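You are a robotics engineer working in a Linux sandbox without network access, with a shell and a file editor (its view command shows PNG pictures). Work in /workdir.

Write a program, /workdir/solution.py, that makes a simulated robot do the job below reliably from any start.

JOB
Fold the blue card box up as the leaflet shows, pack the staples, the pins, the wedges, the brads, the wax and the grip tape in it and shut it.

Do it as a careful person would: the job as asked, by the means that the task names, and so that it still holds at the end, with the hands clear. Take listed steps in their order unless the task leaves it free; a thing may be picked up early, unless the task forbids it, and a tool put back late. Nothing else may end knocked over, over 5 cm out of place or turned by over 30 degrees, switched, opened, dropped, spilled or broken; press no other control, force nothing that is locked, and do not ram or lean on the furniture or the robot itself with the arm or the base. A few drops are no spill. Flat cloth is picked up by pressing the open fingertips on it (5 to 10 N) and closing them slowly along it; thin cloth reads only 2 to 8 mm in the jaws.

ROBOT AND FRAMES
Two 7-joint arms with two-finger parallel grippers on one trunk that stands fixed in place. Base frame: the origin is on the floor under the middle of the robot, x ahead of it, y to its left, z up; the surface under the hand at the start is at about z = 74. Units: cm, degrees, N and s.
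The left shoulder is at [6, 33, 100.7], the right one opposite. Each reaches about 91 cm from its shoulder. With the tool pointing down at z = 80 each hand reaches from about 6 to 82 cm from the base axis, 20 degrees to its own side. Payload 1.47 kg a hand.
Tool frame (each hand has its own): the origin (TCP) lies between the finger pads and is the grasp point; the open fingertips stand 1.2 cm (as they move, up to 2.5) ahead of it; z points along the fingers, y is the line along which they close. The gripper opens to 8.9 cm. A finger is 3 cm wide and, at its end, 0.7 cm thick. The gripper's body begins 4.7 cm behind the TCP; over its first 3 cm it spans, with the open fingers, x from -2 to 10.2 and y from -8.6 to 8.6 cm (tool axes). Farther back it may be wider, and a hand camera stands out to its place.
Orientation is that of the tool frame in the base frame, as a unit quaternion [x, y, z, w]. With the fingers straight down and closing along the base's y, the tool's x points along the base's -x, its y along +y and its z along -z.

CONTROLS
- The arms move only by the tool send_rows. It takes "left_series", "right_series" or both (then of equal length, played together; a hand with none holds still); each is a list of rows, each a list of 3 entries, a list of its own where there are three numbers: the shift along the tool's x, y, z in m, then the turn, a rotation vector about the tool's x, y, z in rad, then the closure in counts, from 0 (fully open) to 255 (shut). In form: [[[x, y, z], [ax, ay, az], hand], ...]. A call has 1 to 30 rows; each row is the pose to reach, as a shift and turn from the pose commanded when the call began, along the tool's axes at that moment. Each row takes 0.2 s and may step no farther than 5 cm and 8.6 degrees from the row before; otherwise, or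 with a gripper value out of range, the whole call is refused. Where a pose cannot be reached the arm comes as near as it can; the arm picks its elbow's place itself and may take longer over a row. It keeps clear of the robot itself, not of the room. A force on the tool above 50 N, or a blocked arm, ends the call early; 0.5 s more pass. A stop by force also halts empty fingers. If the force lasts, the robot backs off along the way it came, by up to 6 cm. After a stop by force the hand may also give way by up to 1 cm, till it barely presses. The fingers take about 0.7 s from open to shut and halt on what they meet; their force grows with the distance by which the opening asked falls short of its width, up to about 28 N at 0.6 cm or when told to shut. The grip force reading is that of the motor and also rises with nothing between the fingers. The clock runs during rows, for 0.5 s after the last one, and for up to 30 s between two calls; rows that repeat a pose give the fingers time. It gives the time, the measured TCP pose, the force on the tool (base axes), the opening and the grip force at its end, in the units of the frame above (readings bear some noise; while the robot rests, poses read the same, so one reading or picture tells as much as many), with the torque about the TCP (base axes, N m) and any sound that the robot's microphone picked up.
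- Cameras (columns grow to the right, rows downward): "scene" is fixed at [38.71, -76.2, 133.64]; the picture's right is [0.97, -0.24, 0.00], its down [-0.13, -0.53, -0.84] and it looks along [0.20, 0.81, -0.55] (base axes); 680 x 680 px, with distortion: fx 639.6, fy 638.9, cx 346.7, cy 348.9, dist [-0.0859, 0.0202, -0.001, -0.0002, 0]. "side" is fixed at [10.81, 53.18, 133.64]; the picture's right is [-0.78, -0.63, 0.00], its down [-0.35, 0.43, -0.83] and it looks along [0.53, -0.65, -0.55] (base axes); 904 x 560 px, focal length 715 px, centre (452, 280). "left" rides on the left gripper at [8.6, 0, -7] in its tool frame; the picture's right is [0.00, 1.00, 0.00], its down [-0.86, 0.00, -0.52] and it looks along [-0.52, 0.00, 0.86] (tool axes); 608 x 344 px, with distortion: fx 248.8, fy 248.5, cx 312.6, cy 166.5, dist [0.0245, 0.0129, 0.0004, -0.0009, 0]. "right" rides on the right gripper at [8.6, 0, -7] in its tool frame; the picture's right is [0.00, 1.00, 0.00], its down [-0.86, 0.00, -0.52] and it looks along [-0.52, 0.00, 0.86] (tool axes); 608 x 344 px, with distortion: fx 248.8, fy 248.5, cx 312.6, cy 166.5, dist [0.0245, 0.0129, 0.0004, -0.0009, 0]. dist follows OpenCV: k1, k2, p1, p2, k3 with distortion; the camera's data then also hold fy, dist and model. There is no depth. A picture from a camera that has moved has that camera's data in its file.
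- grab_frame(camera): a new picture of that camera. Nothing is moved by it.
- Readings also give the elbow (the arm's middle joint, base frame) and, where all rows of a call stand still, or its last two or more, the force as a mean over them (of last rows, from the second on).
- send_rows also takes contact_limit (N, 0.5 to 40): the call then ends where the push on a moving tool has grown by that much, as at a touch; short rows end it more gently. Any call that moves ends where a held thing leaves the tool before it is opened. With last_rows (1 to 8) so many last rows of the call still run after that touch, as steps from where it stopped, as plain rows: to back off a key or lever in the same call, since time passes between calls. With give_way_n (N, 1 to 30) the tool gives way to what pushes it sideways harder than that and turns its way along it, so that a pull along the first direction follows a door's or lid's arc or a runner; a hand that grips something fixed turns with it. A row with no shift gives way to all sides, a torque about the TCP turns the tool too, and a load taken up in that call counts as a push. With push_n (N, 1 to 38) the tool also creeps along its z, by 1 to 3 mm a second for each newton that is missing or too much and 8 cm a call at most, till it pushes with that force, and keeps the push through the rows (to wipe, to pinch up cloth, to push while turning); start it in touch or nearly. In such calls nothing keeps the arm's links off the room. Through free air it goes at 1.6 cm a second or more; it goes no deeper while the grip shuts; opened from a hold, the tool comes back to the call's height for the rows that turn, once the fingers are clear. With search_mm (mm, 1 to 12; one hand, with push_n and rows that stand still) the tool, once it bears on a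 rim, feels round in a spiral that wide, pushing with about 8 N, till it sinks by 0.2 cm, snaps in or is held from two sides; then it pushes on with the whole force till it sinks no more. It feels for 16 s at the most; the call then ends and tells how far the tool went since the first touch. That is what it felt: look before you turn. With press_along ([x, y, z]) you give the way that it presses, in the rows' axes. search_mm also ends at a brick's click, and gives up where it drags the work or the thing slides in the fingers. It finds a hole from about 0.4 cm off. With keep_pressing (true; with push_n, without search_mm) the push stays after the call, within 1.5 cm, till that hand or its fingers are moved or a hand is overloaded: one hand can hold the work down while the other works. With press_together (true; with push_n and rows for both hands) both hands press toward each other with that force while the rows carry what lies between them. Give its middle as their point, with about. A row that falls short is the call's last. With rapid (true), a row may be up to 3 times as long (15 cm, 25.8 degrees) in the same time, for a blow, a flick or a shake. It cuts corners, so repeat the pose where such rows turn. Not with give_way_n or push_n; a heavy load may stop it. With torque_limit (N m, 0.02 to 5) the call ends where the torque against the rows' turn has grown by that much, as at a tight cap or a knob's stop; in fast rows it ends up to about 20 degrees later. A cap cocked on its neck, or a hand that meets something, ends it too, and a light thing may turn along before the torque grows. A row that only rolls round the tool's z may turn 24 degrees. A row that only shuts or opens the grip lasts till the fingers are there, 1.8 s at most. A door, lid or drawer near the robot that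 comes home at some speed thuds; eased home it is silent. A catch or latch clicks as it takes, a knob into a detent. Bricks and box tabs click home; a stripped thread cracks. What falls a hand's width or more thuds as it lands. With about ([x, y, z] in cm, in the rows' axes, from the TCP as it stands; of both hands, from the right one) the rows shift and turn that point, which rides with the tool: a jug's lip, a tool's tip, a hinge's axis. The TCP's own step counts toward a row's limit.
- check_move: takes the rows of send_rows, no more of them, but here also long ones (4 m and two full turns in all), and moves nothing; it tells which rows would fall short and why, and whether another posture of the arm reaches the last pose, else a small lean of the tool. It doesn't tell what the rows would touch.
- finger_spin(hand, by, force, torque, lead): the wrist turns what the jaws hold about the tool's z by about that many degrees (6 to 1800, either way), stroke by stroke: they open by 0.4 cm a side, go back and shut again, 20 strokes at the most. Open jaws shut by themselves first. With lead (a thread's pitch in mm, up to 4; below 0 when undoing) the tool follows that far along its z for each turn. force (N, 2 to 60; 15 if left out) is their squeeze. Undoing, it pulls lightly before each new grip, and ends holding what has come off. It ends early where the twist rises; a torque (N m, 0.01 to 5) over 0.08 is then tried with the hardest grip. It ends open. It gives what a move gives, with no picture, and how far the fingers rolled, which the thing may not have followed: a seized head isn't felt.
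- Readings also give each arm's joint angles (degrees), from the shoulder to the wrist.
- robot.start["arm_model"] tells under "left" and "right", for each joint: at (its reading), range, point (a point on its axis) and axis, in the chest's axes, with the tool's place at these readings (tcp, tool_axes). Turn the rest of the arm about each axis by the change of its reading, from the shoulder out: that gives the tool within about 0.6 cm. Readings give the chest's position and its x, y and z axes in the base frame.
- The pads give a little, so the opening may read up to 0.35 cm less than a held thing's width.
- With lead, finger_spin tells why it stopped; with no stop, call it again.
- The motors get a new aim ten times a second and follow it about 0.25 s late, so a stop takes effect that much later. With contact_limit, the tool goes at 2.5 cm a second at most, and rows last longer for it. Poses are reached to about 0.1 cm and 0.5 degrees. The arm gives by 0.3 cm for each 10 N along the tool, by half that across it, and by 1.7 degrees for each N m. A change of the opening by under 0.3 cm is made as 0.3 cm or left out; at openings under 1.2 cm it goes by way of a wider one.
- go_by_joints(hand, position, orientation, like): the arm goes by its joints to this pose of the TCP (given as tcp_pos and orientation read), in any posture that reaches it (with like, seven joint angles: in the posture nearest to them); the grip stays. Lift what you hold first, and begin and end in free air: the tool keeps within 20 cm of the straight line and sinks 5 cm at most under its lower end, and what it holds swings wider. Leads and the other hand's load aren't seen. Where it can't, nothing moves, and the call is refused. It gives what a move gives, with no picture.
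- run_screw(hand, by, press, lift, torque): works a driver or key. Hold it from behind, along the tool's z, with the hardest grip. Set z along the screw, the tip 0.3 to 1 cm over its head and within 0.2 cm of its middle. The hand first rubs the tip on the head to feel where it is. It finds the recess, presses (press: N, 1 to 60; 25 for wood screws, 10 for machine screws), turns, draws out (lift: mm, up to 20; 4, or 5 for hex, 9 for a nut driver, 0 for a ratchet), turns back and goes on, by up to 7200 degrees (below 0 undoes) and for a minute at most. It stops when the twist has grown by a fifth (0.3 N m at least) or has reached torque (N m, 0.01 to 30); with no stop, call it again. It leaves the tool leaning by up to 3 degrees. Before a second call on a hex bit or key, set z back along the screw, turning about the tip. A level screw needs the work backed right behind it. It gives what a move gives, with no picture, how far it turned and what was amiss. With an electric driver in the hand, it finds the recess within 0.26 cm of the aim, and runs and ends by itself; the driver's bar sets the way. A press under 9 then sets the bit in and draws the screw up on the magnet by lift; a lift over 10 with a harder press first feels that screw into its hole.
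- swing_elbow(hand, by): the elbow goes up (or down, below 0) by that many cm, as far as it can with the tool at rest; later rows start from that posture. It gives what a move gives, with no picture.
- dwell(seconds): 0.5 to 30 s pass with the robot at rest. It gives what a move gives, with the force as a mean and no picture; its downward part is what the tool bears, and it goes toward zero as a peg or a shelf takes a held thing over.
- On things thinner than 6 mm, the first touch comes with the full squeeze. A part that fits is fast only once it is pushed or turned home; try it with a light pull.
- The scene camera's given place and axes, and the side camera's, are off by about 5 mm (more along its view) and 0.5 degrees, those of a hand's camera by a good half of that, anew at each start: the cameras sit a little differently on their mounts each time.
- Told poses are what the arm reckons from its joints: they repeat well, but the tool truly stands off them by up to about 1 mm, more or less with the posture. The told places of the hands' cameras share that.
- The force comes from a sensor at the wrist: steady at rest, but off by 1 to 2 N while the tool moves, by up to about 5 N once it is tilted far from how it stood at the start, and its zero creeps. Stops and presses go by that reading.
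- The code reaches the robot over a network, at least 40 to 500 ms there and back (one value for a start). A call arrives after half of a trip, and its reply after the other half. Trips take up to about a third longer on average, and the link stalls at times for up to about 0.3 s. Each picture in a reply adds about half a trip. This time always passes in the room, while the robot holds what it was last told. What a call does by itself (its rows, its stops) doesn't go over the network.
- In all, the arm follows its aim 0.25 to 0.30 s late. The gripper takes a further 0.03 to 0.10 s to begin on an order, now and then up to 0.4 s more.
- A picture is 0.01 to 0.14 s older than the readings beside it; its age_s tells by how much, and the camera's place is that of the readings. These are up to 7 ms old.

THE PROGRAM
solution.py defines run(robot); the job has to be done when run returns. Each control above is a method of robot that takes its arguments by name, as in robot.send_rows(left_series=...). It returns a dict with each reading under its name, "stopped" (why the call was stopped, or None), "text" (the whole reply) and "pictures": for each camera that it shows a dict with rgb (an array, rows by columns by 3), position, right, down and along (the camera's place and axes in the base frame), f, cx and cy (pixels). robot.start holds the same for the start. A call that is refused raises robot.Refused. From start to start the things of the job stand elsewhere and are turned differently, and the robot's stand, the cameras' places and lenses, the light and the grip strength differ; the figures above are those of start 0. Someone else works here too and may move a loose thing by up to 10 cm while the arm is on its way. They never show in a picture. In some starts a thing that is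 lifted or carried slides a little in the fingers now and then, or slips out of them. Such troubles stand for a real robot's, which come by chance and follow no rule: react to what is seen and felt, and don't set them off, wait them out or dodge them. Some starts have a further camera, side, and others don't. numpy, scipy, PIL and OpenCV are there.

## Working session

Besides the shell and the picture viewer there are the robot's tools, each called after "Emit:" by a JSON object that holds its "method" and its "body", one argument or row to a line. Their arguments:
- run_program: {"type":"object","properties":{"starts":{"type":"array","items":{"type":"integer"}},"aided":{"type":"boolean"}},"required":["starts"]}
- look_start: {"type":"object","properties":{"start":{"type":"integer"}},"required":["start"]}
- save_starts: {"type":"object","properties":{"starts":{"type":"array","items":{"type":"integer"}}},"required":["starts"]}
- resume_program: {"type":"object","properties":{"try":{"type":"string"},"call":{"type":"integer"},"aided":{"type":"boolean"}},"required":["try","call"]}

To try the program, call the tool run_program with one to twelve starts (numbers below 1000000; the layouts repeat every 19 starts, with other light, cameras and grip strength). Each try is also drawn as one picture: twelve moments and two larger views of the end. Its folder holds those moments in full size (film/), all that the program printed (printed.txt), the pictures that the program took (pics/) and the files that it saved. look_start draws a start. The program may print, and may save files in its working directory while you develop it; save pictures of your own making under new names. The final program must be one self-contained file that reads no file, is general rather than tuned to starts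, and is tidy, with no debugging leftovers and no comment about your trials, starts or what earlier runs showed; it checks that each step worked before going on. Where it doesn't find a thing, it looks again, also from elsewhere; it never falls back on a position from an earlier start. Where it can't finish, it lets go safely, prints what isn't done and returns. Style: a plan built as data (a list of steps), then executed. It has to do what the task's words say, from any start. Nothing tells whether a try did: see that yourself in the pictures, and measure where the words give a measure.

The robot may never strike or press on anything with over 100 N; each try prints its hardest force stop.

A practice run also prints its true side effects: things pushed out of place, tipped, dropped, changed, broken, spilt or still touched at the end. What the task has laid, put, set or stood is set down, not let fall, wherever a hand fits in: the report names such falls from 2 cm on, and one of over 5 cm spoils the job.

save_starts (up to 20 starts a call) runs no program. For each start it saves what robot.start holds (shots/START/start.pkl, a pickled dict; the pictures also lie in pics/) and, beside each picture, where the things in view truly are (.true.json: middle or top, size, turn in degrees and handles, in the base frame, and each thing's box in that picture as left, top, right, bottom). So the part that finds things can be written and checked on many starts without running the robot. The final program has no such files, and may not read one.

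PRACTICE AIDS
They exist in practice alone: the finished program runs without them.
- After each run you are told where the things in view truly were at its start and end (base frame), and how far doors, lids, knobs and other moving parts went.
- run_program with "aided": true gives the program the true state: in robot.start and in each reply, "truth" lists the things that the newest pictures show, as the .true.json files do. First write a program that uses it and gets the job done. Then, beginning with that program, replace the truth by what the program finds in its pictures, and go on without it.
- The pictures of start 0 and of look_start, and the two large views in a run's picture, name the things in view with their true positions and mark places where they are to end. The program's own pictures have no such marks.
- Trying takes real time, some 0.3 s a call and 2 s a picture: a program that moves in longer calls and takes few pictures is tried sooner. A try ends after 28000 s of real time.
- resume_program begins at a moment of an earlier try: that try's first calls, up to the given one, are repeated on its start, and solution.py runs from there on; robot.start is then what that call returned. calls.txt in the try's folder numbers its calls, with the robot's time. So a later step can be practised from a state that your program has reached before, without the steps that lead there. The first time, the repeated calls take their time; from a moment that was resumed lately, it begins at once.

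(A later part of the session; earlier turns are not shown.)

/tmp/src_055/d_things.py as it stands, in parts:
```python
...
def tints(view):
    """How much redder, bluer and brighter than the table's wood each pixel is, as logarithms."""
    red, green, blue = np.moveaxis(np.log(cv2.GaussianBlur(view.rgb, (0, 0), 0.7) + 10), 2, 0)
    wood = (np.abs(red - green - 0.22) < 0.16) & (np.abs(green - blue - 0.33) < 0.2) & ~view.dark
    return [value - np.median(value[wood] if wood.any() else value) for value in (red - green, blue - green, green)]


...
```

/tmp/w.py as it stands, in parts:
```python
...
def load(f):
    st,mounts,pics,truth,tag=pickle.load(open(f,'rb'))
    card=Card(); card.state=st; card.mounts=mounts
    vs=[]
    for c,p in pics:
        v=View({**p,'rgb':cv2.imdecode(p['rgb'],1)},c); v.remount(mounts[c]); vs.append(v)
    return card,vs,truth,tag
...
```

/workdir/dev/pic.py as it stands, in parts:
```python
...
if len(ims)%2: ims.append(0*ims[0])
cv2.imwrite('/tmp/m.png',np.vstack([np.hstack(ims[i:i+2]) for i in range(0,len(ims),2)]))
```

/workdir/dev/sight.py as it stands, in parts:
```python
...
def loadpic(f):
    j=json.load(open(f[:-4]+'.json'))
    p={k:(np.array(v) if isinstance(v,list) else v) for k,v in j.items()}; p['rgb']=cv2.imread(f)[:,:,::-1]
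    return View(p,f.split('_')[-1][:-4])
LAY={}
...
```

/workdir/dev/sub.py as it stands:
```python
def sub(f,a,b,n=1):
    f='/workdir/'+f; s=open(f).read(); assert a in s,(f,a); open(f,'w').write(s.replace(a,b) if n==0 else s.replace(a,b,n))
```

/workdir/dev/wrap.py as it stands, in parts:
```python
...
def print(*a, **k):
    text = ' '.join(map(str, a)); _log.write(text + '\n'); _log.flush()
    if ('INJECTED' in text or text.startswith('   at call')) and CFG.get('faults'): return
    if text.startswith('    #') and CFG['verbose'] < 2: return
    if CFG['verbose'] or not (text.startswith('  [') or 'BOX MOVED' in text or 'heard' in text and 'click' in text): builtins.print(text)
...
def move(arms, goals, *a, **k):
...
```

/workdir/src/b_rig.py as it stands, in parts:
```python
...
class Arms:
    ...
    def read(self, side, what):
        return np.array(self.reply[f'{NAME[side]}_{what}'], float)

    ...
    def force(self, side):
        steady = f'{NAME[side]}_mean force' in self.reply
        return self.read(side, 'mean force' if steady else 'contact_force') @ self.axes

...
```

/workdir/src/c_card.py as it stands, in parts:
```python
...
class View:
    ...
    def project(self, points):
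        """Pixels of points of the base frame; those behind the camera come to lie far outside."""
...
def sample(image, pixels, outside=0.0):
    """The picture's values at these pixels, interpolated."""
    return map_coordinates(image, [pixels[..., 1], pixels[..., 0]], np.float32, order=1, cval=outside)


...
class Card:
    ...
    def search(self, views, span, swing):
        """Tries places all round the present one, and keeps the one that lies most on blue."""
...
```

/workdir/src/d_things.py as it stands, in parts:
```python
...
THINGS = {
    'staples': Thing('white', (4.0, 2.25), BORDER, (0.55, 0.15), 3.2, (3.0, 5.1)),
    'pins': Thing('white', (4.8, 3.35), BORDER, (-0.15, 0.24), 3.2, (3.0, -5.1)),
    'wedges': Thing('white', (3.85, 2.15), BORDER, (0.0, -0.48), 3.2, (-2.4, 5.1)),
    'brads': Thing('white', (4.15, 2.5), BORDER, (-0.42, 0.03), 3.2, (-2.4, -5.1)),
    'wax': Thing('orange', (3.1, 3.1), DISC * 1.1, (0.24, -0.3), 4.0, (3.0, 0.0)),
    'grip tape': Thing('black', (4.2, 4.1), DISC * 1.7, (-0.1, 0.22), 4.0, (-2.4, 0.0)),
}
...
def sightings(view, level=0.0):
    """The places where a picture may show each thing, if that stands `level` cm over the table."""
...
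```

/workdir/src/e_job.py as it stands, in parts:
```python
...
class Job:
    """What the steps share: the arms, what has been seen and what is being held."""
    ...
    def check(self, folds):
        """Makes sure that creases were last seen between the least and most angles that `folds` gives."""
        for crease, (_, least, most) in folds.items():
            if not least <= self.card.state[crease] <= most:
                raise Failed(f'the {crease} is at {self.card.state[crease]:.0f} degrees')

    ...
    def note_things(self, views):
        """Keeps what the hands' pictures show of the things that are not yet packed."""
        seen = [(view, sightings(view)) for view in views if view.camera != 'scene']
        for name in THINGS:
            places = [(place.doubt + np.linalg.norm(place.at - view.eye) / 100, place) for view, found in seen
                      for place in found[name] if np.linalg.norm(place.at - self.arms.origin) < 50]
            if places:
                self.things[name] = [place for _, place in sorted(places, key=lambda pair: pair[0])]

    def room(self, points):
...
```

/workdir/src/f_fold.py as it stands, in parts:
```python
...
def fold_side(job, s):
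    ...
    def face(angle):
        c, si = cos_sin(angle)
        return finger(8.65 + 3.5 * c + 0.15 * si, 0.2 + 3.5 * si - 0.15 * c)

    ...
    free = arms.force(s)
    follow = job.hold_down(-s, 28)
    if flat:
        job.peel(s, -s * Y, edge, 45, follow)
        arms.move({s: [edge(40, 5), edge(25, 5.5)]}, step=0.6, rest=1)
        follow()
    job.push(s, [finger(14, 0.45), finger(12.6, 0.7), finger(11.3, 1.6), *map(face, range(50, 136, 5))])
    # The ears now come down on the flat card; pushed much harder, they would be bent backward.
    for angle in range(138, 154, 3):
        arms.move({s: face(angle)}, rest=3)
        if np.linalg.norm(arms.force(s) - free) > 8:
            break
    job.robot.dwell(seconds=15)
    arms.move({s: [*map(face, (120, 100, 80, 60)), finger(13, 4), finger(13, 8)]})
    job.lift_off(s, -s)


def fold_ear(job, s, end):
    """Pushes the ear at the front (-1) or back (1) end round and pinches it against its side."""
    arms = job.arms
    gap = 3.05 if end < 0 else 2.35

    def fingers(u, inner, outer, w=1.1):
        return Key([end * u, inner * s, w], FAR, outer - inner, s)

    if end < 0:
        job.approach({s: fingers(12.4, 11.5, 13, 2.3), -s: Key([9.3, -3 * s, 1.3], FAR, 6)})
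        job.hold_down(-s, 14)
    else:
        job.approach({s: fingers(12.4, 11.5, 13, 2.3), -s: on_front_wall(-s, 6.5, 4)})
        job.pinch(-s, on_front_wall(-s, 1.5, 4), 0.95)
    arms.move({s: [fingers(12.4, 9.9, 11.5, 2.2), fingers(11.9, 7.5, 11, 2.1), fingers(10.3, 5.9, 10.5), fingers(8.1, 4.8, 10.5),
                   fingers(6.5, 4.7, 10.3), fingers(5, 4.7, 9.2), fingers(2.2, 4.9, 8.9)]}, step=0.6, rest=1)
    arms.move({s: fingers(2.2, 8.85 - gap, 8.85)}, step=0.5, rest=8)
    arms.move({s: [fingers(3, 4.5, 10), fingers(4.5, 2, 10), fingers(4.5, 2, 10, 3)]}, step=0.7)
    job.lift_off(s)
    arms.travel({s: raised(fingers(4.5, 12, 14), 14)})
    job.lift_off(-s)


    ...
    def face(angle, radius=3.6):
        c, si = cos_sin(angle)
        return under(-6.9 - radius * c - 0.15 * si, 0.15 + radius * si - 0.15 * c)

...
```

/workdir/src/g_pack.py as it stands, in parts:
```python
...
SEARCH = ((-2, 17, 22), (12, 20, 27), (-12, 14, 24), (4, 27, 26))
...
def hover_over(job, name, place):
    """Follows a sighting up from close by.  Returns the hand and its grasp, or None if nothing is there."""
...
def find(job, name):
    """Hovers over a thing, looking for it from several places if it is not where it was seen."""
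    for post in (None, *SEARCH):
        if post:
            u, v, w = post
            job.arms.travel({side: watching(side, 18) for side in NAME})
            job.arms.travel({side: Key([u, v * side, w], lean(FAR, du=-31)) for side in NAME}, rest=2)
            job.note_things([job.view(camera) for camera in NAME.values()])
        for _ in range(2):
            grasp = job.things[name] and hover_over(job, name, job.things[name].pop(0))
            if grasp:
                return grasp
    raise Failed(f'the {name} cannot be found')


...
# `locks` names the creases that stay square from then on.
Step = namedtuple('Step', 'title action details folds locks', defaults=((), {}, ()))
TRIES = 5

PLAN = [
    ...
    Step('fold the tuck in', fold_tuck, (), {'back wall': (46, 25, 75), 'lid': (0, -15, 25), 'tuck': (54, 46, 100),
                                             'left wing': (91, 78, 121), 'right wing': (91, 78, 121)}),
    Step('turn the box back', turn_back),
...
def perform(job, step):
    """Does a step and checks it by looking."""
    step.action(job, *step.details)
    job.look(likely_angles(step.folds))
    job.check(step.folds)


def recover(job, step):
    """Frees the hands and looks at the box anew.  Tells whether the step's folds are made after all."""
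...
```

```bash
cd /workdir; for r in 072_start58 072_start57 072_start60 072_start63 072_start64 072_start70 069_start53; do echo $r; grep -E 'fold_side|side up' runs/$r/log.txt | grep -E "fold_side:(78[0-9]|79[0-9]|8[0-9][0-9])|side up" | cut -c1-200 | head -0; done; grep -E 'fold_side|side up' runs/072_start58/log.txt | cut -c1-220
```

```text
072_start58
072_start57
072_start60
072_start63
072_start64
072_start70
069_start53
    #40 fold_side:846 l [-0.06 11.17  2.68] d[-0.06  0.02  0.04] F[-0.  0.  0.] w5.00 g0 r [0.13 1.05 0.4 ] d[0.18 0.09 1.38] F[-6. -4. 25.] w0.00 g23
    #43 fold_side:851 l [0.05 3.99 4.09] d[0.05 0.01 0.18] F[0. 3. 3.] w5.00 g0 r [0.16 1.07 0.39] d[0.24 0.11 1.37] F[-5. -3. 25.] w0.00 g23
    #44 fold_side:851 l [0.06 3.96 4.  ] d[0.06 0.1  0.23] F[-1.  3.  4.] w5.04 g1 r [0.16 1.08 0.39] d[0.24 0.12 1.37] F[-5. -3. 25.] w0.00 g22
    #45 fold_side:851 l [0.05 3.91 3.87] d[0.05 0.17 0.24] F[-1.  5.  5.] w5.04 g2 r [0.16 1.08 0.39] d[0.24 0.12 1.37] F[-5. -3. 25.] w0.00 g22
    #46 fold_side:851 l [0.04 3.89 3.73] d[0.04 0.26 0.25] F[-1.  5.  6.] w5.08 g2 r [0.17 1.08 0.39] d[0.25 0.12 1.37] F[-5. -3. 25.] w0.00 g23
    #47 fold_side:851 l [0.05 3.82 3.59] d[0.05 0.29 0.26] F[-2.  7.  6.] w5.08 g3 r [0.17 1.08 0.39] d[0.25 0.12 1.37] F[-5. -3. 25.] w0.00 g23
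    #49 fold_side:855 l [-0.01 10.9   9.31] d[-0.01  0.07  0.06] F[-0.  1.  0.] w5.00 g0 r [0.23 1.11 0.4 ] d[0.31 0.15 1.38] F[-4. -2. 24.] w0.00 g23
  [54 t=103 v2] left side up: q=0.92 err(0.1,-0.1,0) at(49,5,1) ls=81/84
    #77 fold_side:846 l [ 0.13 -0.92  0.34] d[0.23 0.05 1.21] F[-6.  6. 26.] w0.00 g22 r [ -0.03 -11.18   2.66] d[-0.03 -0.03  0.02] F[0. 0. 0.] w5.00 g0
    #80 fold_side:851 l [ 0.11 -1.03  0.34] d[0.27 0.03 1.21] F[-5.  5. 25.] w0.00 g22 r [ 0.   -4.05  4.17] d[ 0.   -0.07  0.27] F[ 1. -1.  3.] w5.04 g0
    #81 fold_side:851 l [ 0.12 -1.03  0.34] d[0.28 0.03 1.21] F[-5.  5. 25.] w0.00 g23 r [ 0.04 -3.98  3.99] d[ 0.04 -0.13  0.22] F[ 0. -2.  4.] w5.04 g0
    #82 fold_side:851 l [ 0.12 -1.03  0.34] d[0.29 0.03 1.21] F[-5.  5. 25.] w0.00 g22 r [ 0.04 -3.88  3.9 ] d[ 0.04 -0.14  0.28] F[-1. -3.  5.] w5.08 g2
    #83 fold_side:851 l [ 0.12 -1.03  0.34] d[0.29 0.03 1.21] F[-5.  5. 25.] w0.00 g22 r [ 0.03 -3.82  3.78] d[ 0.03 -0.19  0.3 ] F[-1. -4.  6.] w5.08 g2
    #84 fold_side:851 l [ 0.13 -1.04  0.36] d[0.3  0.02 1.23] F[-5.  5. 25.] w0.00 g23 r [ 0.04 -3.79  3.67] d[ 0.04 -0.26  0.34] F[-1. -4.  6.] w5.08 g3
    #85 fold_side:851 l [ 0.14 -1.04  0.36] d[0.3  0.02 1.23] F[-5.  5. 25.] w0.00 g22 r [ 0.07 -3.77  3.48] d[ 0.07 -0.34  0.3 ] F[-3. -6.  7.] w5.12 g3
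    #87 fold_side:855 l [ 0.19 -1.05  0.36] d[0.35 0.   1.23] F[-4.  4. 25.] w0.00 g23 r [ -0.05 -10.91   9.26] d[-0.05 -0.07  0.01] F[ 0.  1. -0.] w5.00 g0
  [92 t=188 v3] right side up: q=0.87 err(0.1,0.1,-0) at(49,5,1) ls=83/84 rs=80/85 rfe=0/-8 rbe=0/-8
```

```bash
cd /workdir; python3 - <<'E'
import glob,re,numpy as np
for d in sorted(glob.glob('runs/072*')+glob.glob('runs/069*')+glob.glob('runs/062*')):
    L=open(d+'/log.txt').read().split('\n'); out=[]; cur=[]
    lines=[l for l in L if 'fold_side:' in l or 'side up: q' in l]
    ids=sorted({int(re.search(r'fold_side:(\d+)',l).group(1)) for l in lines if 'fold_side:' in l})
    loop=ids[-2]
    for l in lines:
        if f'fold_side:{loop}' in l:
            m=re.findall(r'([lr]) \[([^\]]*)\] d\[([^\]]*)\] F\[([^\]]*)\] w([\d.]+)',l)
            m=[x for x in m if float(x[4])>3][0]
            cur.append(np.linalg.norm([float(x) for x in m[3].split()]))
        elif 'side up: q' in l:
            out.append(' '.join(f'{c:.1f}' for c in cur)+' => '+' '.join(re.findall(r'\b[lr](?:s|fe|be)=\S+',l))); cur=[]
    print(d[-11:],' || '.join(out))
E
```

```text
Traceback (most recent call last):
  File "<stdin>", line 6, in <module>
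IndexError: list index out of range
```

```bash
cd /workdir; python3 - <<'E'
import glob,re,numpy as np
for d in sorted(glob.glob('runs/072*')+glob.glob('runs/069*')+glob.glob('runs/068*')):
    L=open(d+'/log.txt').read().split('\n'); out=[]; cur=[]
    lines=[l for l in L if re.match(r' +#\d+ fold_side:',l) or 'side up: q' in l]
    ids=sorted({int(re.search(r'fold_side:(\d+)',l).group(1)) for l in lines if 'fold_side:' in l})
    if len(ids)<2: continue
    loop=ids[-2]
    for l in lines:
        if f'fold_side:{loop}' in l:
            m=re.findall(r'([lr]) \[([^\]]*)\] d\[([^\]]*)\] F\[([^\]]*)\] w([\d.]+)',l)
            m=[x for x in m if float(x[4])>3][0]
            cur.append(np.linalg.norm([float(x) for x in m[3].split()]))
        elif 'side up: q' in l:
            out.append(' '.join(f'{c:.1f}' for c in cur)+' => '+' '.join(re.findall(r'\b[lr](?:s|fe|be)=\S+',l))); cur=[]
    print(d[-11:],' || '.join(out))
E
```

```text
068_start38  =>  || 3.2 4.5 5.9 6.5 8.1 => ls=80/84 ||  => ls=79/83 || 3.2 5.1 6.0 7.7 8.4 => ls=81/83 rs=82/84
068_start41  => ls=7/7 || 2.2 3.7 5.0 5.7 6.5 7.3 => ls=80/83 ||  => ls=82/83 rs=69/73 || 5.0 6.4 7.8 => ls=81/83 rs=83/84
068_start42 3.3 6.0 6.4 9.0 => ls=83/84 ||  => ls=82/84 || 3.0 4.4 6.0 7.3 7.3 10.7 => ls=82/84 rs=83/85 rfe=0/-8 rbe=0/-8
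068_start45 3.2 3.7 => ls=75/76 ||  => ls=74/76 || 5.4 7.1 8.1 => ls=76/76 rs=81/82
068_start48  =>  || 3.7 5.1 7.3 7.9 => ls=79/83 ||  => ls=78/83 || 3.6 4.5 5.9 8.4 8.1 9.0 => ls=79/83 rs=82/84
068_start53  =>  ||  => ls=11/10 || 3.7 6.4 7.1 8.5 => ls=80/84 ||  => ls=80/84 || 4.1 6.4 8.1 8.8 => ls=80/83 rs=82/83
069_start36 3.7 5.0 6.4 7.9 8.7 => ls=82/84 || 3.7 5.4 6.7 8.4 => ls=83/84 rs=81/83
069_start43 3.7 5.4 7.5 8.8 => ls=80/83 || 3.5 4.7 6.4 7.3 7.3 => ls=82/83 rs=81/83
069_start49 3.7 5.0 7.1 8.5 => ls=82/84 || 3.7 5.1 6.5 7.3 8.1 => ls=83/84 rs=82/83
069_start53 3.7 5.0 6.4 7.8 9.3 => ls=81/84 || 3.7 5.8 6.9 8.8 => ls=82/84 rs=82/83
069_start56 3.6 5.1 7.1 8.7 => ls=79/83 || 3.7 6.2 7.5 8.1 => ls=79/83 rs=110/83 ||  => ls=80/83 rs=80/83
069_start72 3.7 3.7 5.7 7.1 7.9 9.9 => ls=82/85 lfe=0/-5 lbe=0/-5 || 3.3 4.6 6.2 7.5 9.1 => ls=83/85 lfe=0/-5 lbe=0/-5 rs=83/84
072_start57 3.6 5.0 6.5 7.8 8.5 => ls=120/83 ||  => ls=84/83 || 4.5 6.5 7.1 8.8 => ls=81/83 rs=81/83
072_start58 4.2 5.1 7.1 7.9 9.4 => ls=81/84 || 3.3 4.5 5.9 7.3 7.3 9.7 => ls=83/84 rs=80/85 rfe=0/-8 rbe=0/-8
072_start59 3.3 4.9 6.7 6.7 8.4 => ls=82/83 || 4.6 6.2 7.7 9.0 => ls=83/83 rs=80/84
072_start60 4.6 6.2 7.1 8.8 => ls=81/83 || 3.7 5.0 6.4 7.8 9.2 => ls=82/83 rs=81/84
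072_start61 4.6 6.4 8.1 9.3 => ls=82/84 || 3.7 6.0 6.7 8.4 => ls=83/84 rs=81/83
072_start63 2.8 5.1 6.4 7.8 8.6 => ls=83/84 || 3.6 5.7 7.3 8.1 => ls=83/84 rs=83/83
072_start64 3.6 5.1 5.7 7.1 8.7 => ls=82/84 || 3.7 6.5 7.3 8.7 => ls=78/84 rs=84/84
072_start65 3.3 4.6 6.7 6.7 8.1 => ls=80/84 || 4.6 6.5 7.3 9.7 => ls=82/83 rs=83/84
072_start66 4.9 6.7 7.7 9.0 => ls=82/84 || 3.7 5.4 7.1 8.8 => ls=82/84 rs=82/83
072_start67 3.3 5.1 7.3 8.4 => ls=81/83 || 3.6 4.6 5.9 6.7 8.4 => ls=82/83 rs=80/83
072_start69 3.6 5.0 6.5 8.1 => ls=81/84 || 3.7 3.6 5.7 7.1 8.1 8.7 => ls=80/83 rs=83/84
072_start70 3.6 4.6 6.7 6.7 8.4 => ls=81/83 || 3.3 5.4 6.4 8.1 => ls=82/83 rs=79/83
```

```bash
cd /workdir; python3 - <<'E'
exec(open('/workdir/dev/sub.py').read())
sub('src/f_fold.py','''    for angle in range(138, 154, 3):
        arms.move({s: face(angle)}, rest=3)
        if np.linalg.norm(arms.force(s) - free) > 8:''','''    for angle in range(140, 155, 2):
        arms.move({s: face(angle)}, rest=3)
        if np.linalg.norm(arms.force(s) - free) > 7:''')
sub('src/f_fold.py','fingers(12.4, 11.5, 13, 2.3)','fingers(12.4, 12.8, 14.3, 2.3)',0)
sub('src/e_job.py','''        """Keeps what the hands' pictures show of the things that are not yet packed."""
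        seen = [(view, sightings(view)) for view in views if view.camera != 'scene']
        for name in THINGS:
            places = [(place.doubt + np.linalg.norm(place.at - view.eye) / 100, place) for view, found in seen
                      for place in found[name] if np.linalg.norm(place.at - self.arms.origin) < 50]
            if places:
                self.things[name] = [place for _, place in sorted(places, key=lambda pair: pair[0])]
''','''        """Adds what the hands' pictures show of the things; far and older sightings are trusted less."""
        seen = [(view, sightings(view)) for view in views if view.camera != 'scene']
        for name, older in self.things.items():
            places = [place._replace(doubt=max(place.doubt, 0.85)) for place in older]
            places += [place._replace(doubt=place.doubt + np.linalg.norm(place.at - view.eye) / 200)
                       for view, found in seen for place in found[name] if np.linalg.norm(place.at - self.arms.origin) < 50]
            kept = self.things[name] = []
            for place in sorted(places, key=lambda place: place.doubt):
                if all(np.linalg.norm(place.at - better.at) > 3 for better in kept):
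                    kept.append(place)
''')
sub('src/g_pack.py','''    for post in (None, *SEARCH):
''','''    for post, trust in zip((None, *SEARCH), (1.05, 1.05, 1.05, 1.2, 2)):
''')
sub('src/g_pack.py','''            grasp = job.things[name] and hover_over(job, name, job.things[name].pop(0))
''','''            places = job.things[name]
            grasp = places and places[0].doubt < trust and hover_over(job, name, places.pop(0))
''')
sub('src/g_pack.py','''Step = namedtuple('Step', 'title action details folds locks', defaults=((), {}, ()))
''','''Step = namedtuple('Step', 'title action details folds locks', defaults=((), {}, ()))
WING = (91, 78, 121)  # A wing can be measured this well only while the lid leans back.
''')
sub('src/g_pack.py',"""'left wing': (91, 78, 121), 'right wing': (91, 78, 121)""","""'left wing': WING, 'right wing': WING""")
sub('src/g_pack.py','''        job.check(step.folds)
    except (Failed, job.robot.Refused):
        return False
    return bool(step.folds) and step.action not in (fold_wing, shut_lid)''','''        job.check({crease: WING if 'wing' in crease else angles for crease, angles in step.folds.items()})
    except (Failed, job.robot.Refused):
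        return False
    return bool(step.folds) and step.action is not shut_lid''')
E
cat > /tmp/first.py <<'E'
# what find_blank notes, on saved runs
import glob,pickle,sys,re,numpy as np
src=open('/workdir/dev/sight.py').read().split('res=[]')[0]; exec(src)
class A: pass
for pat in sys.argv[2:]:
  for d in sorted(glob.glob(f'/workdir/runs/{pat}*')):
    L=LAY[int(d.split('start')[-1])%19]
    n=min(int(f.split('/st')[-1][:-4]) for f in glob.glob(d+'/st*.pkl'))
    fs=[f for f in sorted(glob.glob(d+'/pics/*.png')) if int(f.split('/')[-1][:3])<=n-3 and 'scene' not in f and 'side' not in f]
    j=A(); j.things={k:[] for k in THINGS}; j.arms=A(); j.arms.origin=np.array([*L['blue card box'][:2],74])
    Job.note_things(j,[loadpic(f) for f in fs])
    print(d[-11:],len(fs),' | '.join(k[:4]+' '+','.join(f"{p.doubt:.2f}"+('' if k in L and np.linalg.norm(p.at[:2]-L[k][:2])<2.5 else 'F') for p in v[:3]) for k,v in j.things.items()))
E
python3 /tmp/first.py src 062 069 072
```

```text
062_start25 8 stap 0.32 | pins 0.21 | wedg 0.32 | brad 0.36 | wax 0.56,1.31F | grip 0.29,1.51F
062_start28 8 stap 0.29 | pins 0.47,1.43F | wedg 0.62,1.55F | brad 0.31 | wax 0.43 | grip 0.24,1.54F
062_start29 8 stap 0.70 | pins 0.40 | wedg 0.26 | brad 0.41,1.52F | wax 0.24,1.71F | grip 0.55
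062_start30 8 stap 0.34 | pins 0.34,1.03F | wedg 0.66 | brad 0.37 | wax 0.52,1.30F | grip 1.03
062_start31 8 stap 0.35 | pins 0.46,1.38F | wedg 0.72 | brad 0.38 | wax 0.45 | grip 0.37
062_start33 8 stap 0.33 | pins 0.27 | wedg 0.41 | brad 0.39 | wax 0.45 | grip 0.54
062_start34 8 stap 0.37 | pins 0.66,1.31F | wedg 0.44 | brad 0.36 | wax 0.43,1.57F | grip 0.41
062_start35 8 stap 0.42 | pins 0.40 | wedg 0.20 | brad 0.32 | wax 0.72 | grip 1.01,1.51F
062_start37 8 stap 0.57 | pins 0.30 | wedg 0.37 | brad 0.31 | wax 0.45 | grip 1.08,1.58F
069_start36 8 stap 0.37 | pins 0.51,1.10F | wedg 0.53 | brad 0.26,1.39F,1.42F | wax 0.49 | grip 0.44
069_start43 8 stap 0.58 | pins 0.28 | wedg 0.29 | brad 0.27 | wax 0.33 | grip 0.43
069_start49 8 stap 0.30 | pins 0.46,0.94F | wedg 0.47 | brad 0.36 | wax 0.46,1.66F | grip 0.72
069_start53 8 stap 0.28 | pins 0.45 | wedg 0.54 | brad 0.38 | wax 0.44,1.72F | grip 0.39
069_start56 8 stap 0.43 | pins 0.35 | wedg 0.37 | brad 0.34 | wax 0.45,1.43F | grip 1.13
069_start72 8 stap 0.34 | pins 0.44 | wedg 0.42 | brad 0.30 | wax 0.63,1.65F | grip 0.29
072_start57 8 stap 0.26 | pins 0.27,1.00F,1.46F | wedg 0.24 | brad 0.30,1.54F | wax 0.52 | grip 0.45
072_start58 8 stap 0.27 | pins 0.40 | wedg 0.43 | brad 0.39,1.60F | wax 0.40 | grip 0.37,1.57F
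072_start59 8 stap 0.30 | pins 0.38 | wedg 0.42 | brad 0.27,1.43F | wax 0.56 | grip 0.37
072_start60 8 stap 0.41 | pins 0.31 | wedg 0.29 | brad 0.54 | wax 0.46 | grip 0.46
072_start61 8 stap 0.18 | pins 0.22,0.94F | wedg 0.27 | brad 0.50,1.24F | wax 0.40,1.65F | grip 0.36
072_start63 8 stap 0.30 | pins 0.37 | wedg 0.33 | brad 0.33 | wax 0.43,1.68F | grip 0.31,1.48F
072_start64 8 stap 0.28 | pins 0.29 | wedg 0.57 | brad 0.27,1.33F | wax 0.50 | grip 0.41
072_start65 8 stap 0.28 | pins 0.52 | wedg 0.55 | brad 0.27 | wax 0.42,1.50F | grip 0.25
072_start66 8 stap 0.29 | pins 0.63,1.40F | wedg 0.86 | brad 0.41 | wax 0.42 | grip 0.40
072_start67 8 stap 0.66 | pins 0.44 | wedg 0.33 | brad 0.41,1.26F,1.40F | wax 0.36 | grip 0.43
072_start69 8 stap 0.30 | pins 0.23 | wedg 0.63 | brad 0.27 | wax 0.43 | grip 0.37
072_start70 8 stap 0.84 | pins 0.34 | wedg 0.44 | brad 0.33,1.64F | wax 0.47 | grip 0.37
```

```bash
cd /workdir; cat > /tmp/tape.py <<'E'
import glob,pickle,sys,re,numpy as np
src=open('/workdir/dev/sight.py').read().split('res=[]')[0]; exec(src)
rows=[]
for pat in sys.argv[2:]:
  for d in sorted(glob.glob(f'/workdir/runs/{pat}*')):
    L=LAY[int(d.split('start')[-1])%19]
    n=min(int(f.split('/st')[-1][:-4]) for f in glob.glob(d+'/st*.pkl'))
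    fs=[f for f in sorted(glob.glob(d+'/pics/*.png')) if int(f.split('/')[-1][:3])<=n-3 and 'scene' not in f and 'side' not in f]
    row=[]
    for f in fs:
        v=loadpic(f); c=v.project(L['grip tape']+[0,0,0.5])
        if not(0<c[0]<608 and 0<c[1]<344): continue
        red,blue,bright=v.tints; m=(bright<-0.5)&(blue>0)&(red>-0.33)
        crop=lambda im: cv2.resize(cv2.getRectSubPix(im,(80,80),tuple(map(float,c))),(160,160),interpolation=cv2.INTER_NEAREST)
        a=crop(np.ascontiguousarray(v.rgb[:,:,::-1]).astype(np.uint8)); b=crop(np.uint8(np.dstack([bright<-0.5,blue>0,red>-0.33])*255))
        s=[x.doubt for x in sightings(v)['grip tape'] if np.linalg.norm(x.at[:2]-L['grip tape'][:2])<2.5]
        cv2.putText(a,f'{s[0]:.2f}' if s else '-',(3,15),0,.5,(0,0,255),1); row+= [a,b]
    row=(row+[np.zeros((160,160,3),np.uint8)]*10)[:10]; rows.append(np.hstack(row))
cv2.imwrite('/tmp/m.png',np.vstack(rows))
E
python3 /tmp/tape.py src 062_start30 062_start35 062_start37 069_start56 069_start49 072_start57
```

```text
(no output)
```

View /tmp/m.png

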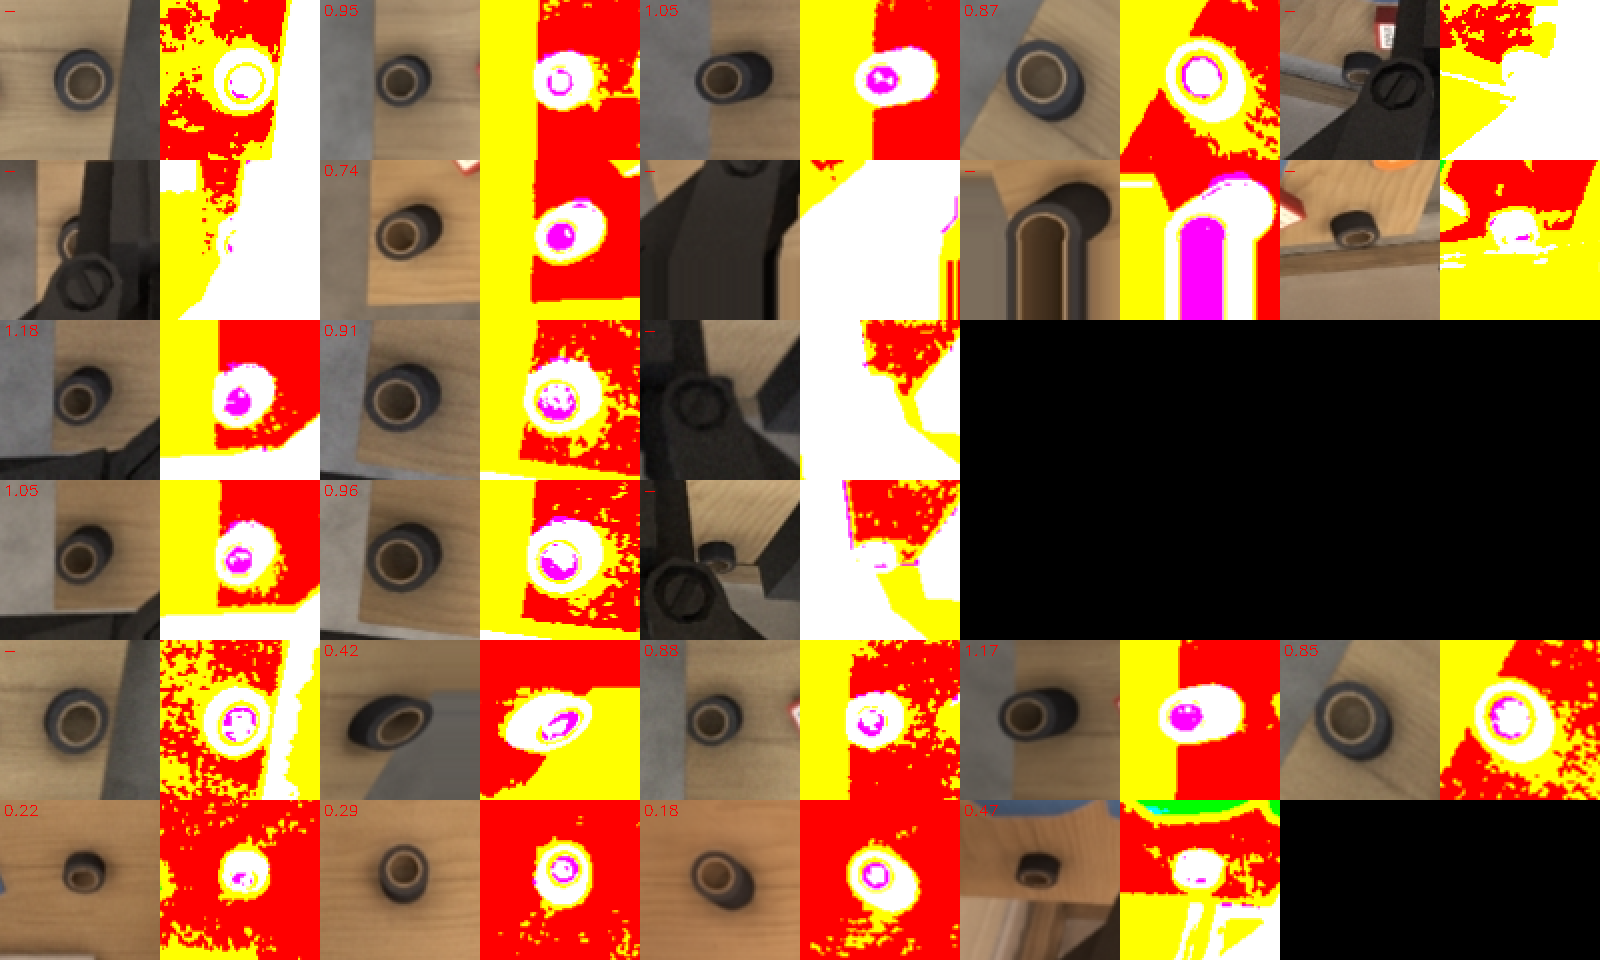

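```bash
cd /workdir; cat > /tmp/tape2.py <<'E'
import glob,pickle,sys,re,numpy as np
src=open('/workdir/dev/sight.py').read().split('res=[]')[0]; exec(src)
rows=[]
for pat in sys.argv[2:]:
  for d in sorted(glob.glob(f'/workdir/runs/{pat}*')):
    L=LAY[int(d.split('start')[-1])%19]
    log=open(d+'/log.txt').read()
    n=int(re.findall(r'\[(\d+) t=\d+ v\d+\] pack the wax',log)[-1])
    fs=[f for f in sorted(glob.glob(d+'/pics/*.png')) if int(f.split('/')[-1][:3])>n and 'scene' not in f and 'side' not in f][:2]
    row=[]
    for f in fs:
        v=loadpic(f)
        red,blue,bright=v.tints
        a=np.ascontiguousarray(v.rgb[:,:,::-1]).astype(np.uint8); b=np.uint8(np.dstack([bright<-0.5,blue>0,red>-0.33])*255)
        s=[x.doubt for x in sightings(v)['grip tape'] if np.linalg.norm(x.at[:2]-L['grip tape'][:2])<2.5]
        cv2.putText(a,f'{s[0]:.2f}' if s else '-',(130,35),0,1,(0,0,255),2); row+= [a[:260,120:500],b[:260,120:500]]
    rows.append(np.hstack(row))
cv2.imwrite('/tmp/m.png',np.vstack(rows))
E
python3 /tmp/tape2.py src 062_start30 062_start35 062_start37 069_start56 069_start49
```

```text
(no output)
```

View /tmp/m.png

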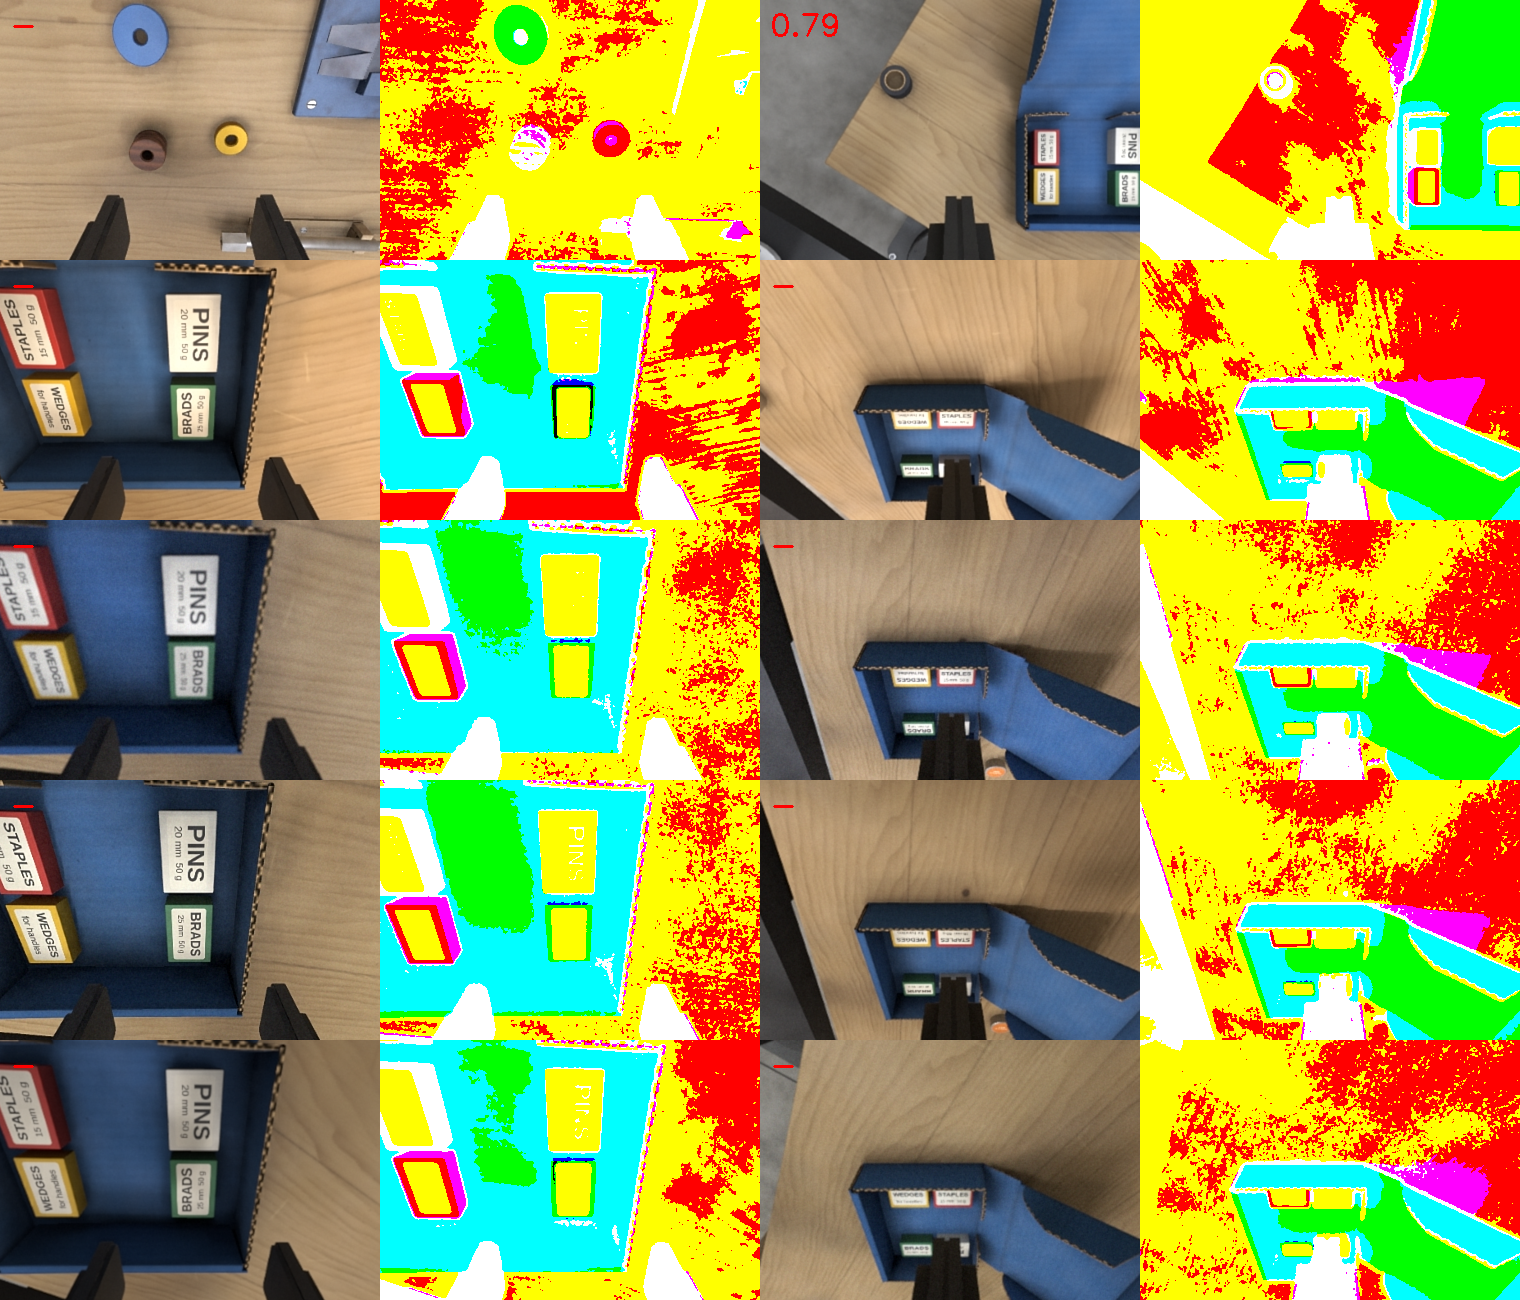

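```bash
cd /workdir; python3 - <<'E'
s=open('/tmp/tape2.py').read()
a=s.index("    n=int("); b=s.index("    row=[]")
s=s[:a]+'''    fs=[]
    for f in sorted(glob.glob(d+'/pics/*.png'))[-40:]:
        if 'scene' in f or 'side' in f: continue
        j=json.load(open(f[:-4]+'.json')); e=np.array(j['position']); dd=L['grip tape']-e
        if np.linalg.norm(dd)<22 and dd@j['along']/np.linalg.norm(dd)>.9: fs.append(f)
    fs=(fs*2)[:2]
    if not fs: continue
'''+s[b:]
open('/tmp/tape2.py','w').write(s)
E
python3 /tmp/tape2.py src 062_start30 062_start35 062_start37 069_start56 069_start49
```

```text
(no output)
```

View /tmp/m.png

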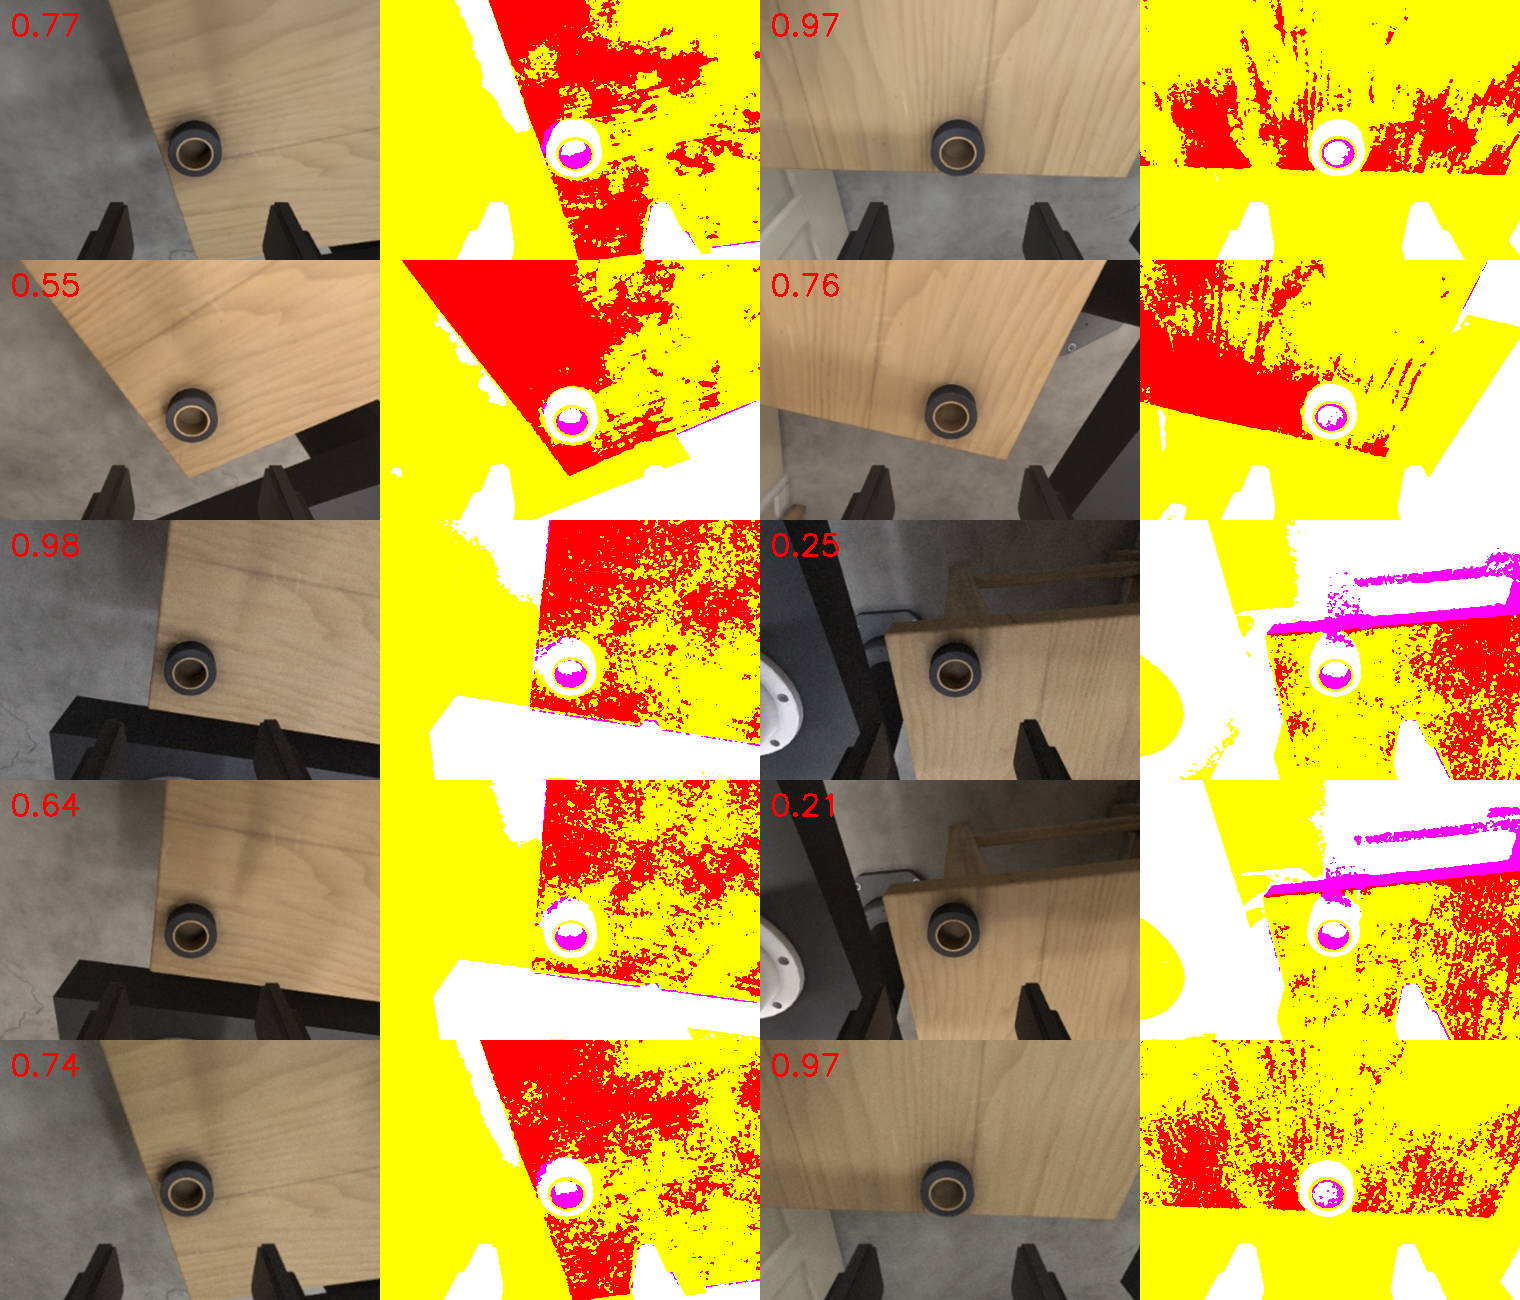

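```bash
cd /workdir; cat > /tmp/tape3.py <<'E'
import glob,pickle,sys,re,numpy as np
src=open('/workdir/dev/sight.py').read().split('res=[]')[0]; exec(src)
tiles=[]; keep=[]
for pat in sys.argv[2:]:
  for d in sorted(glob.glob(f'/workdir/runs/{pat}*')):
    L=LAY[int(d.split('start')[-1])%19]; got=[]
    fs=[f for f in sorted(glob.glob(d+'/pics/*.png')) if 'scene' not in f and 'side' not in f]
    for f in fs[:8]+fs[-22:]:
        v=loadpic(f)
        for lev in (0,):
          for x in sightings(v)['grip tape']:
            if x.doubt>1.1: continue
            g=np.linspace(-3,3,60); P=x.at+np.stack([*np.meshgrid(g,g),np.zeros((60,60))],-1); px=v.project(P)
            got.append((np.linalg.norm(x.at-v.eye),np.dstack([sample(v.rgb[:,:,k],px) for k in (2,1,0)]),sample(v.tints[1],px),sample(v.tints[2],px)))
    got.sort(key=lambda t:t[0])
    if len(got)<3: continue
    row=[]
    for t in [got[k] for k in np.linspace(0,len(got)-1,7).astype(int)]:
        a=np.uint8(t[1]).copy(); cv2.putText(a,f'{t[0]:.0f}',(0,10),0,.35,(0,0,255),1)
        row+=[a,cv2.applyColorMap(np.uint8(np.clip(128+t[2]*400,0,255)),cv2.COLORMAP_JET),cv2.applyColorMap(np.uint8(np.clip(200+t[3]*120,0,255)),cv2.COLORMAP_JET)]
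    tiles.append(np.hstack(row))
cv2.imwrite('/tmp/m.png',cv2.resize(np.vstack(tiles),None,fx=1.4,fy=1.4))
E
python3 /tmp/tape3.py src 062_start3[057] 069 072_start5[79] 072_start6[03]
```

```text
(no output)
```

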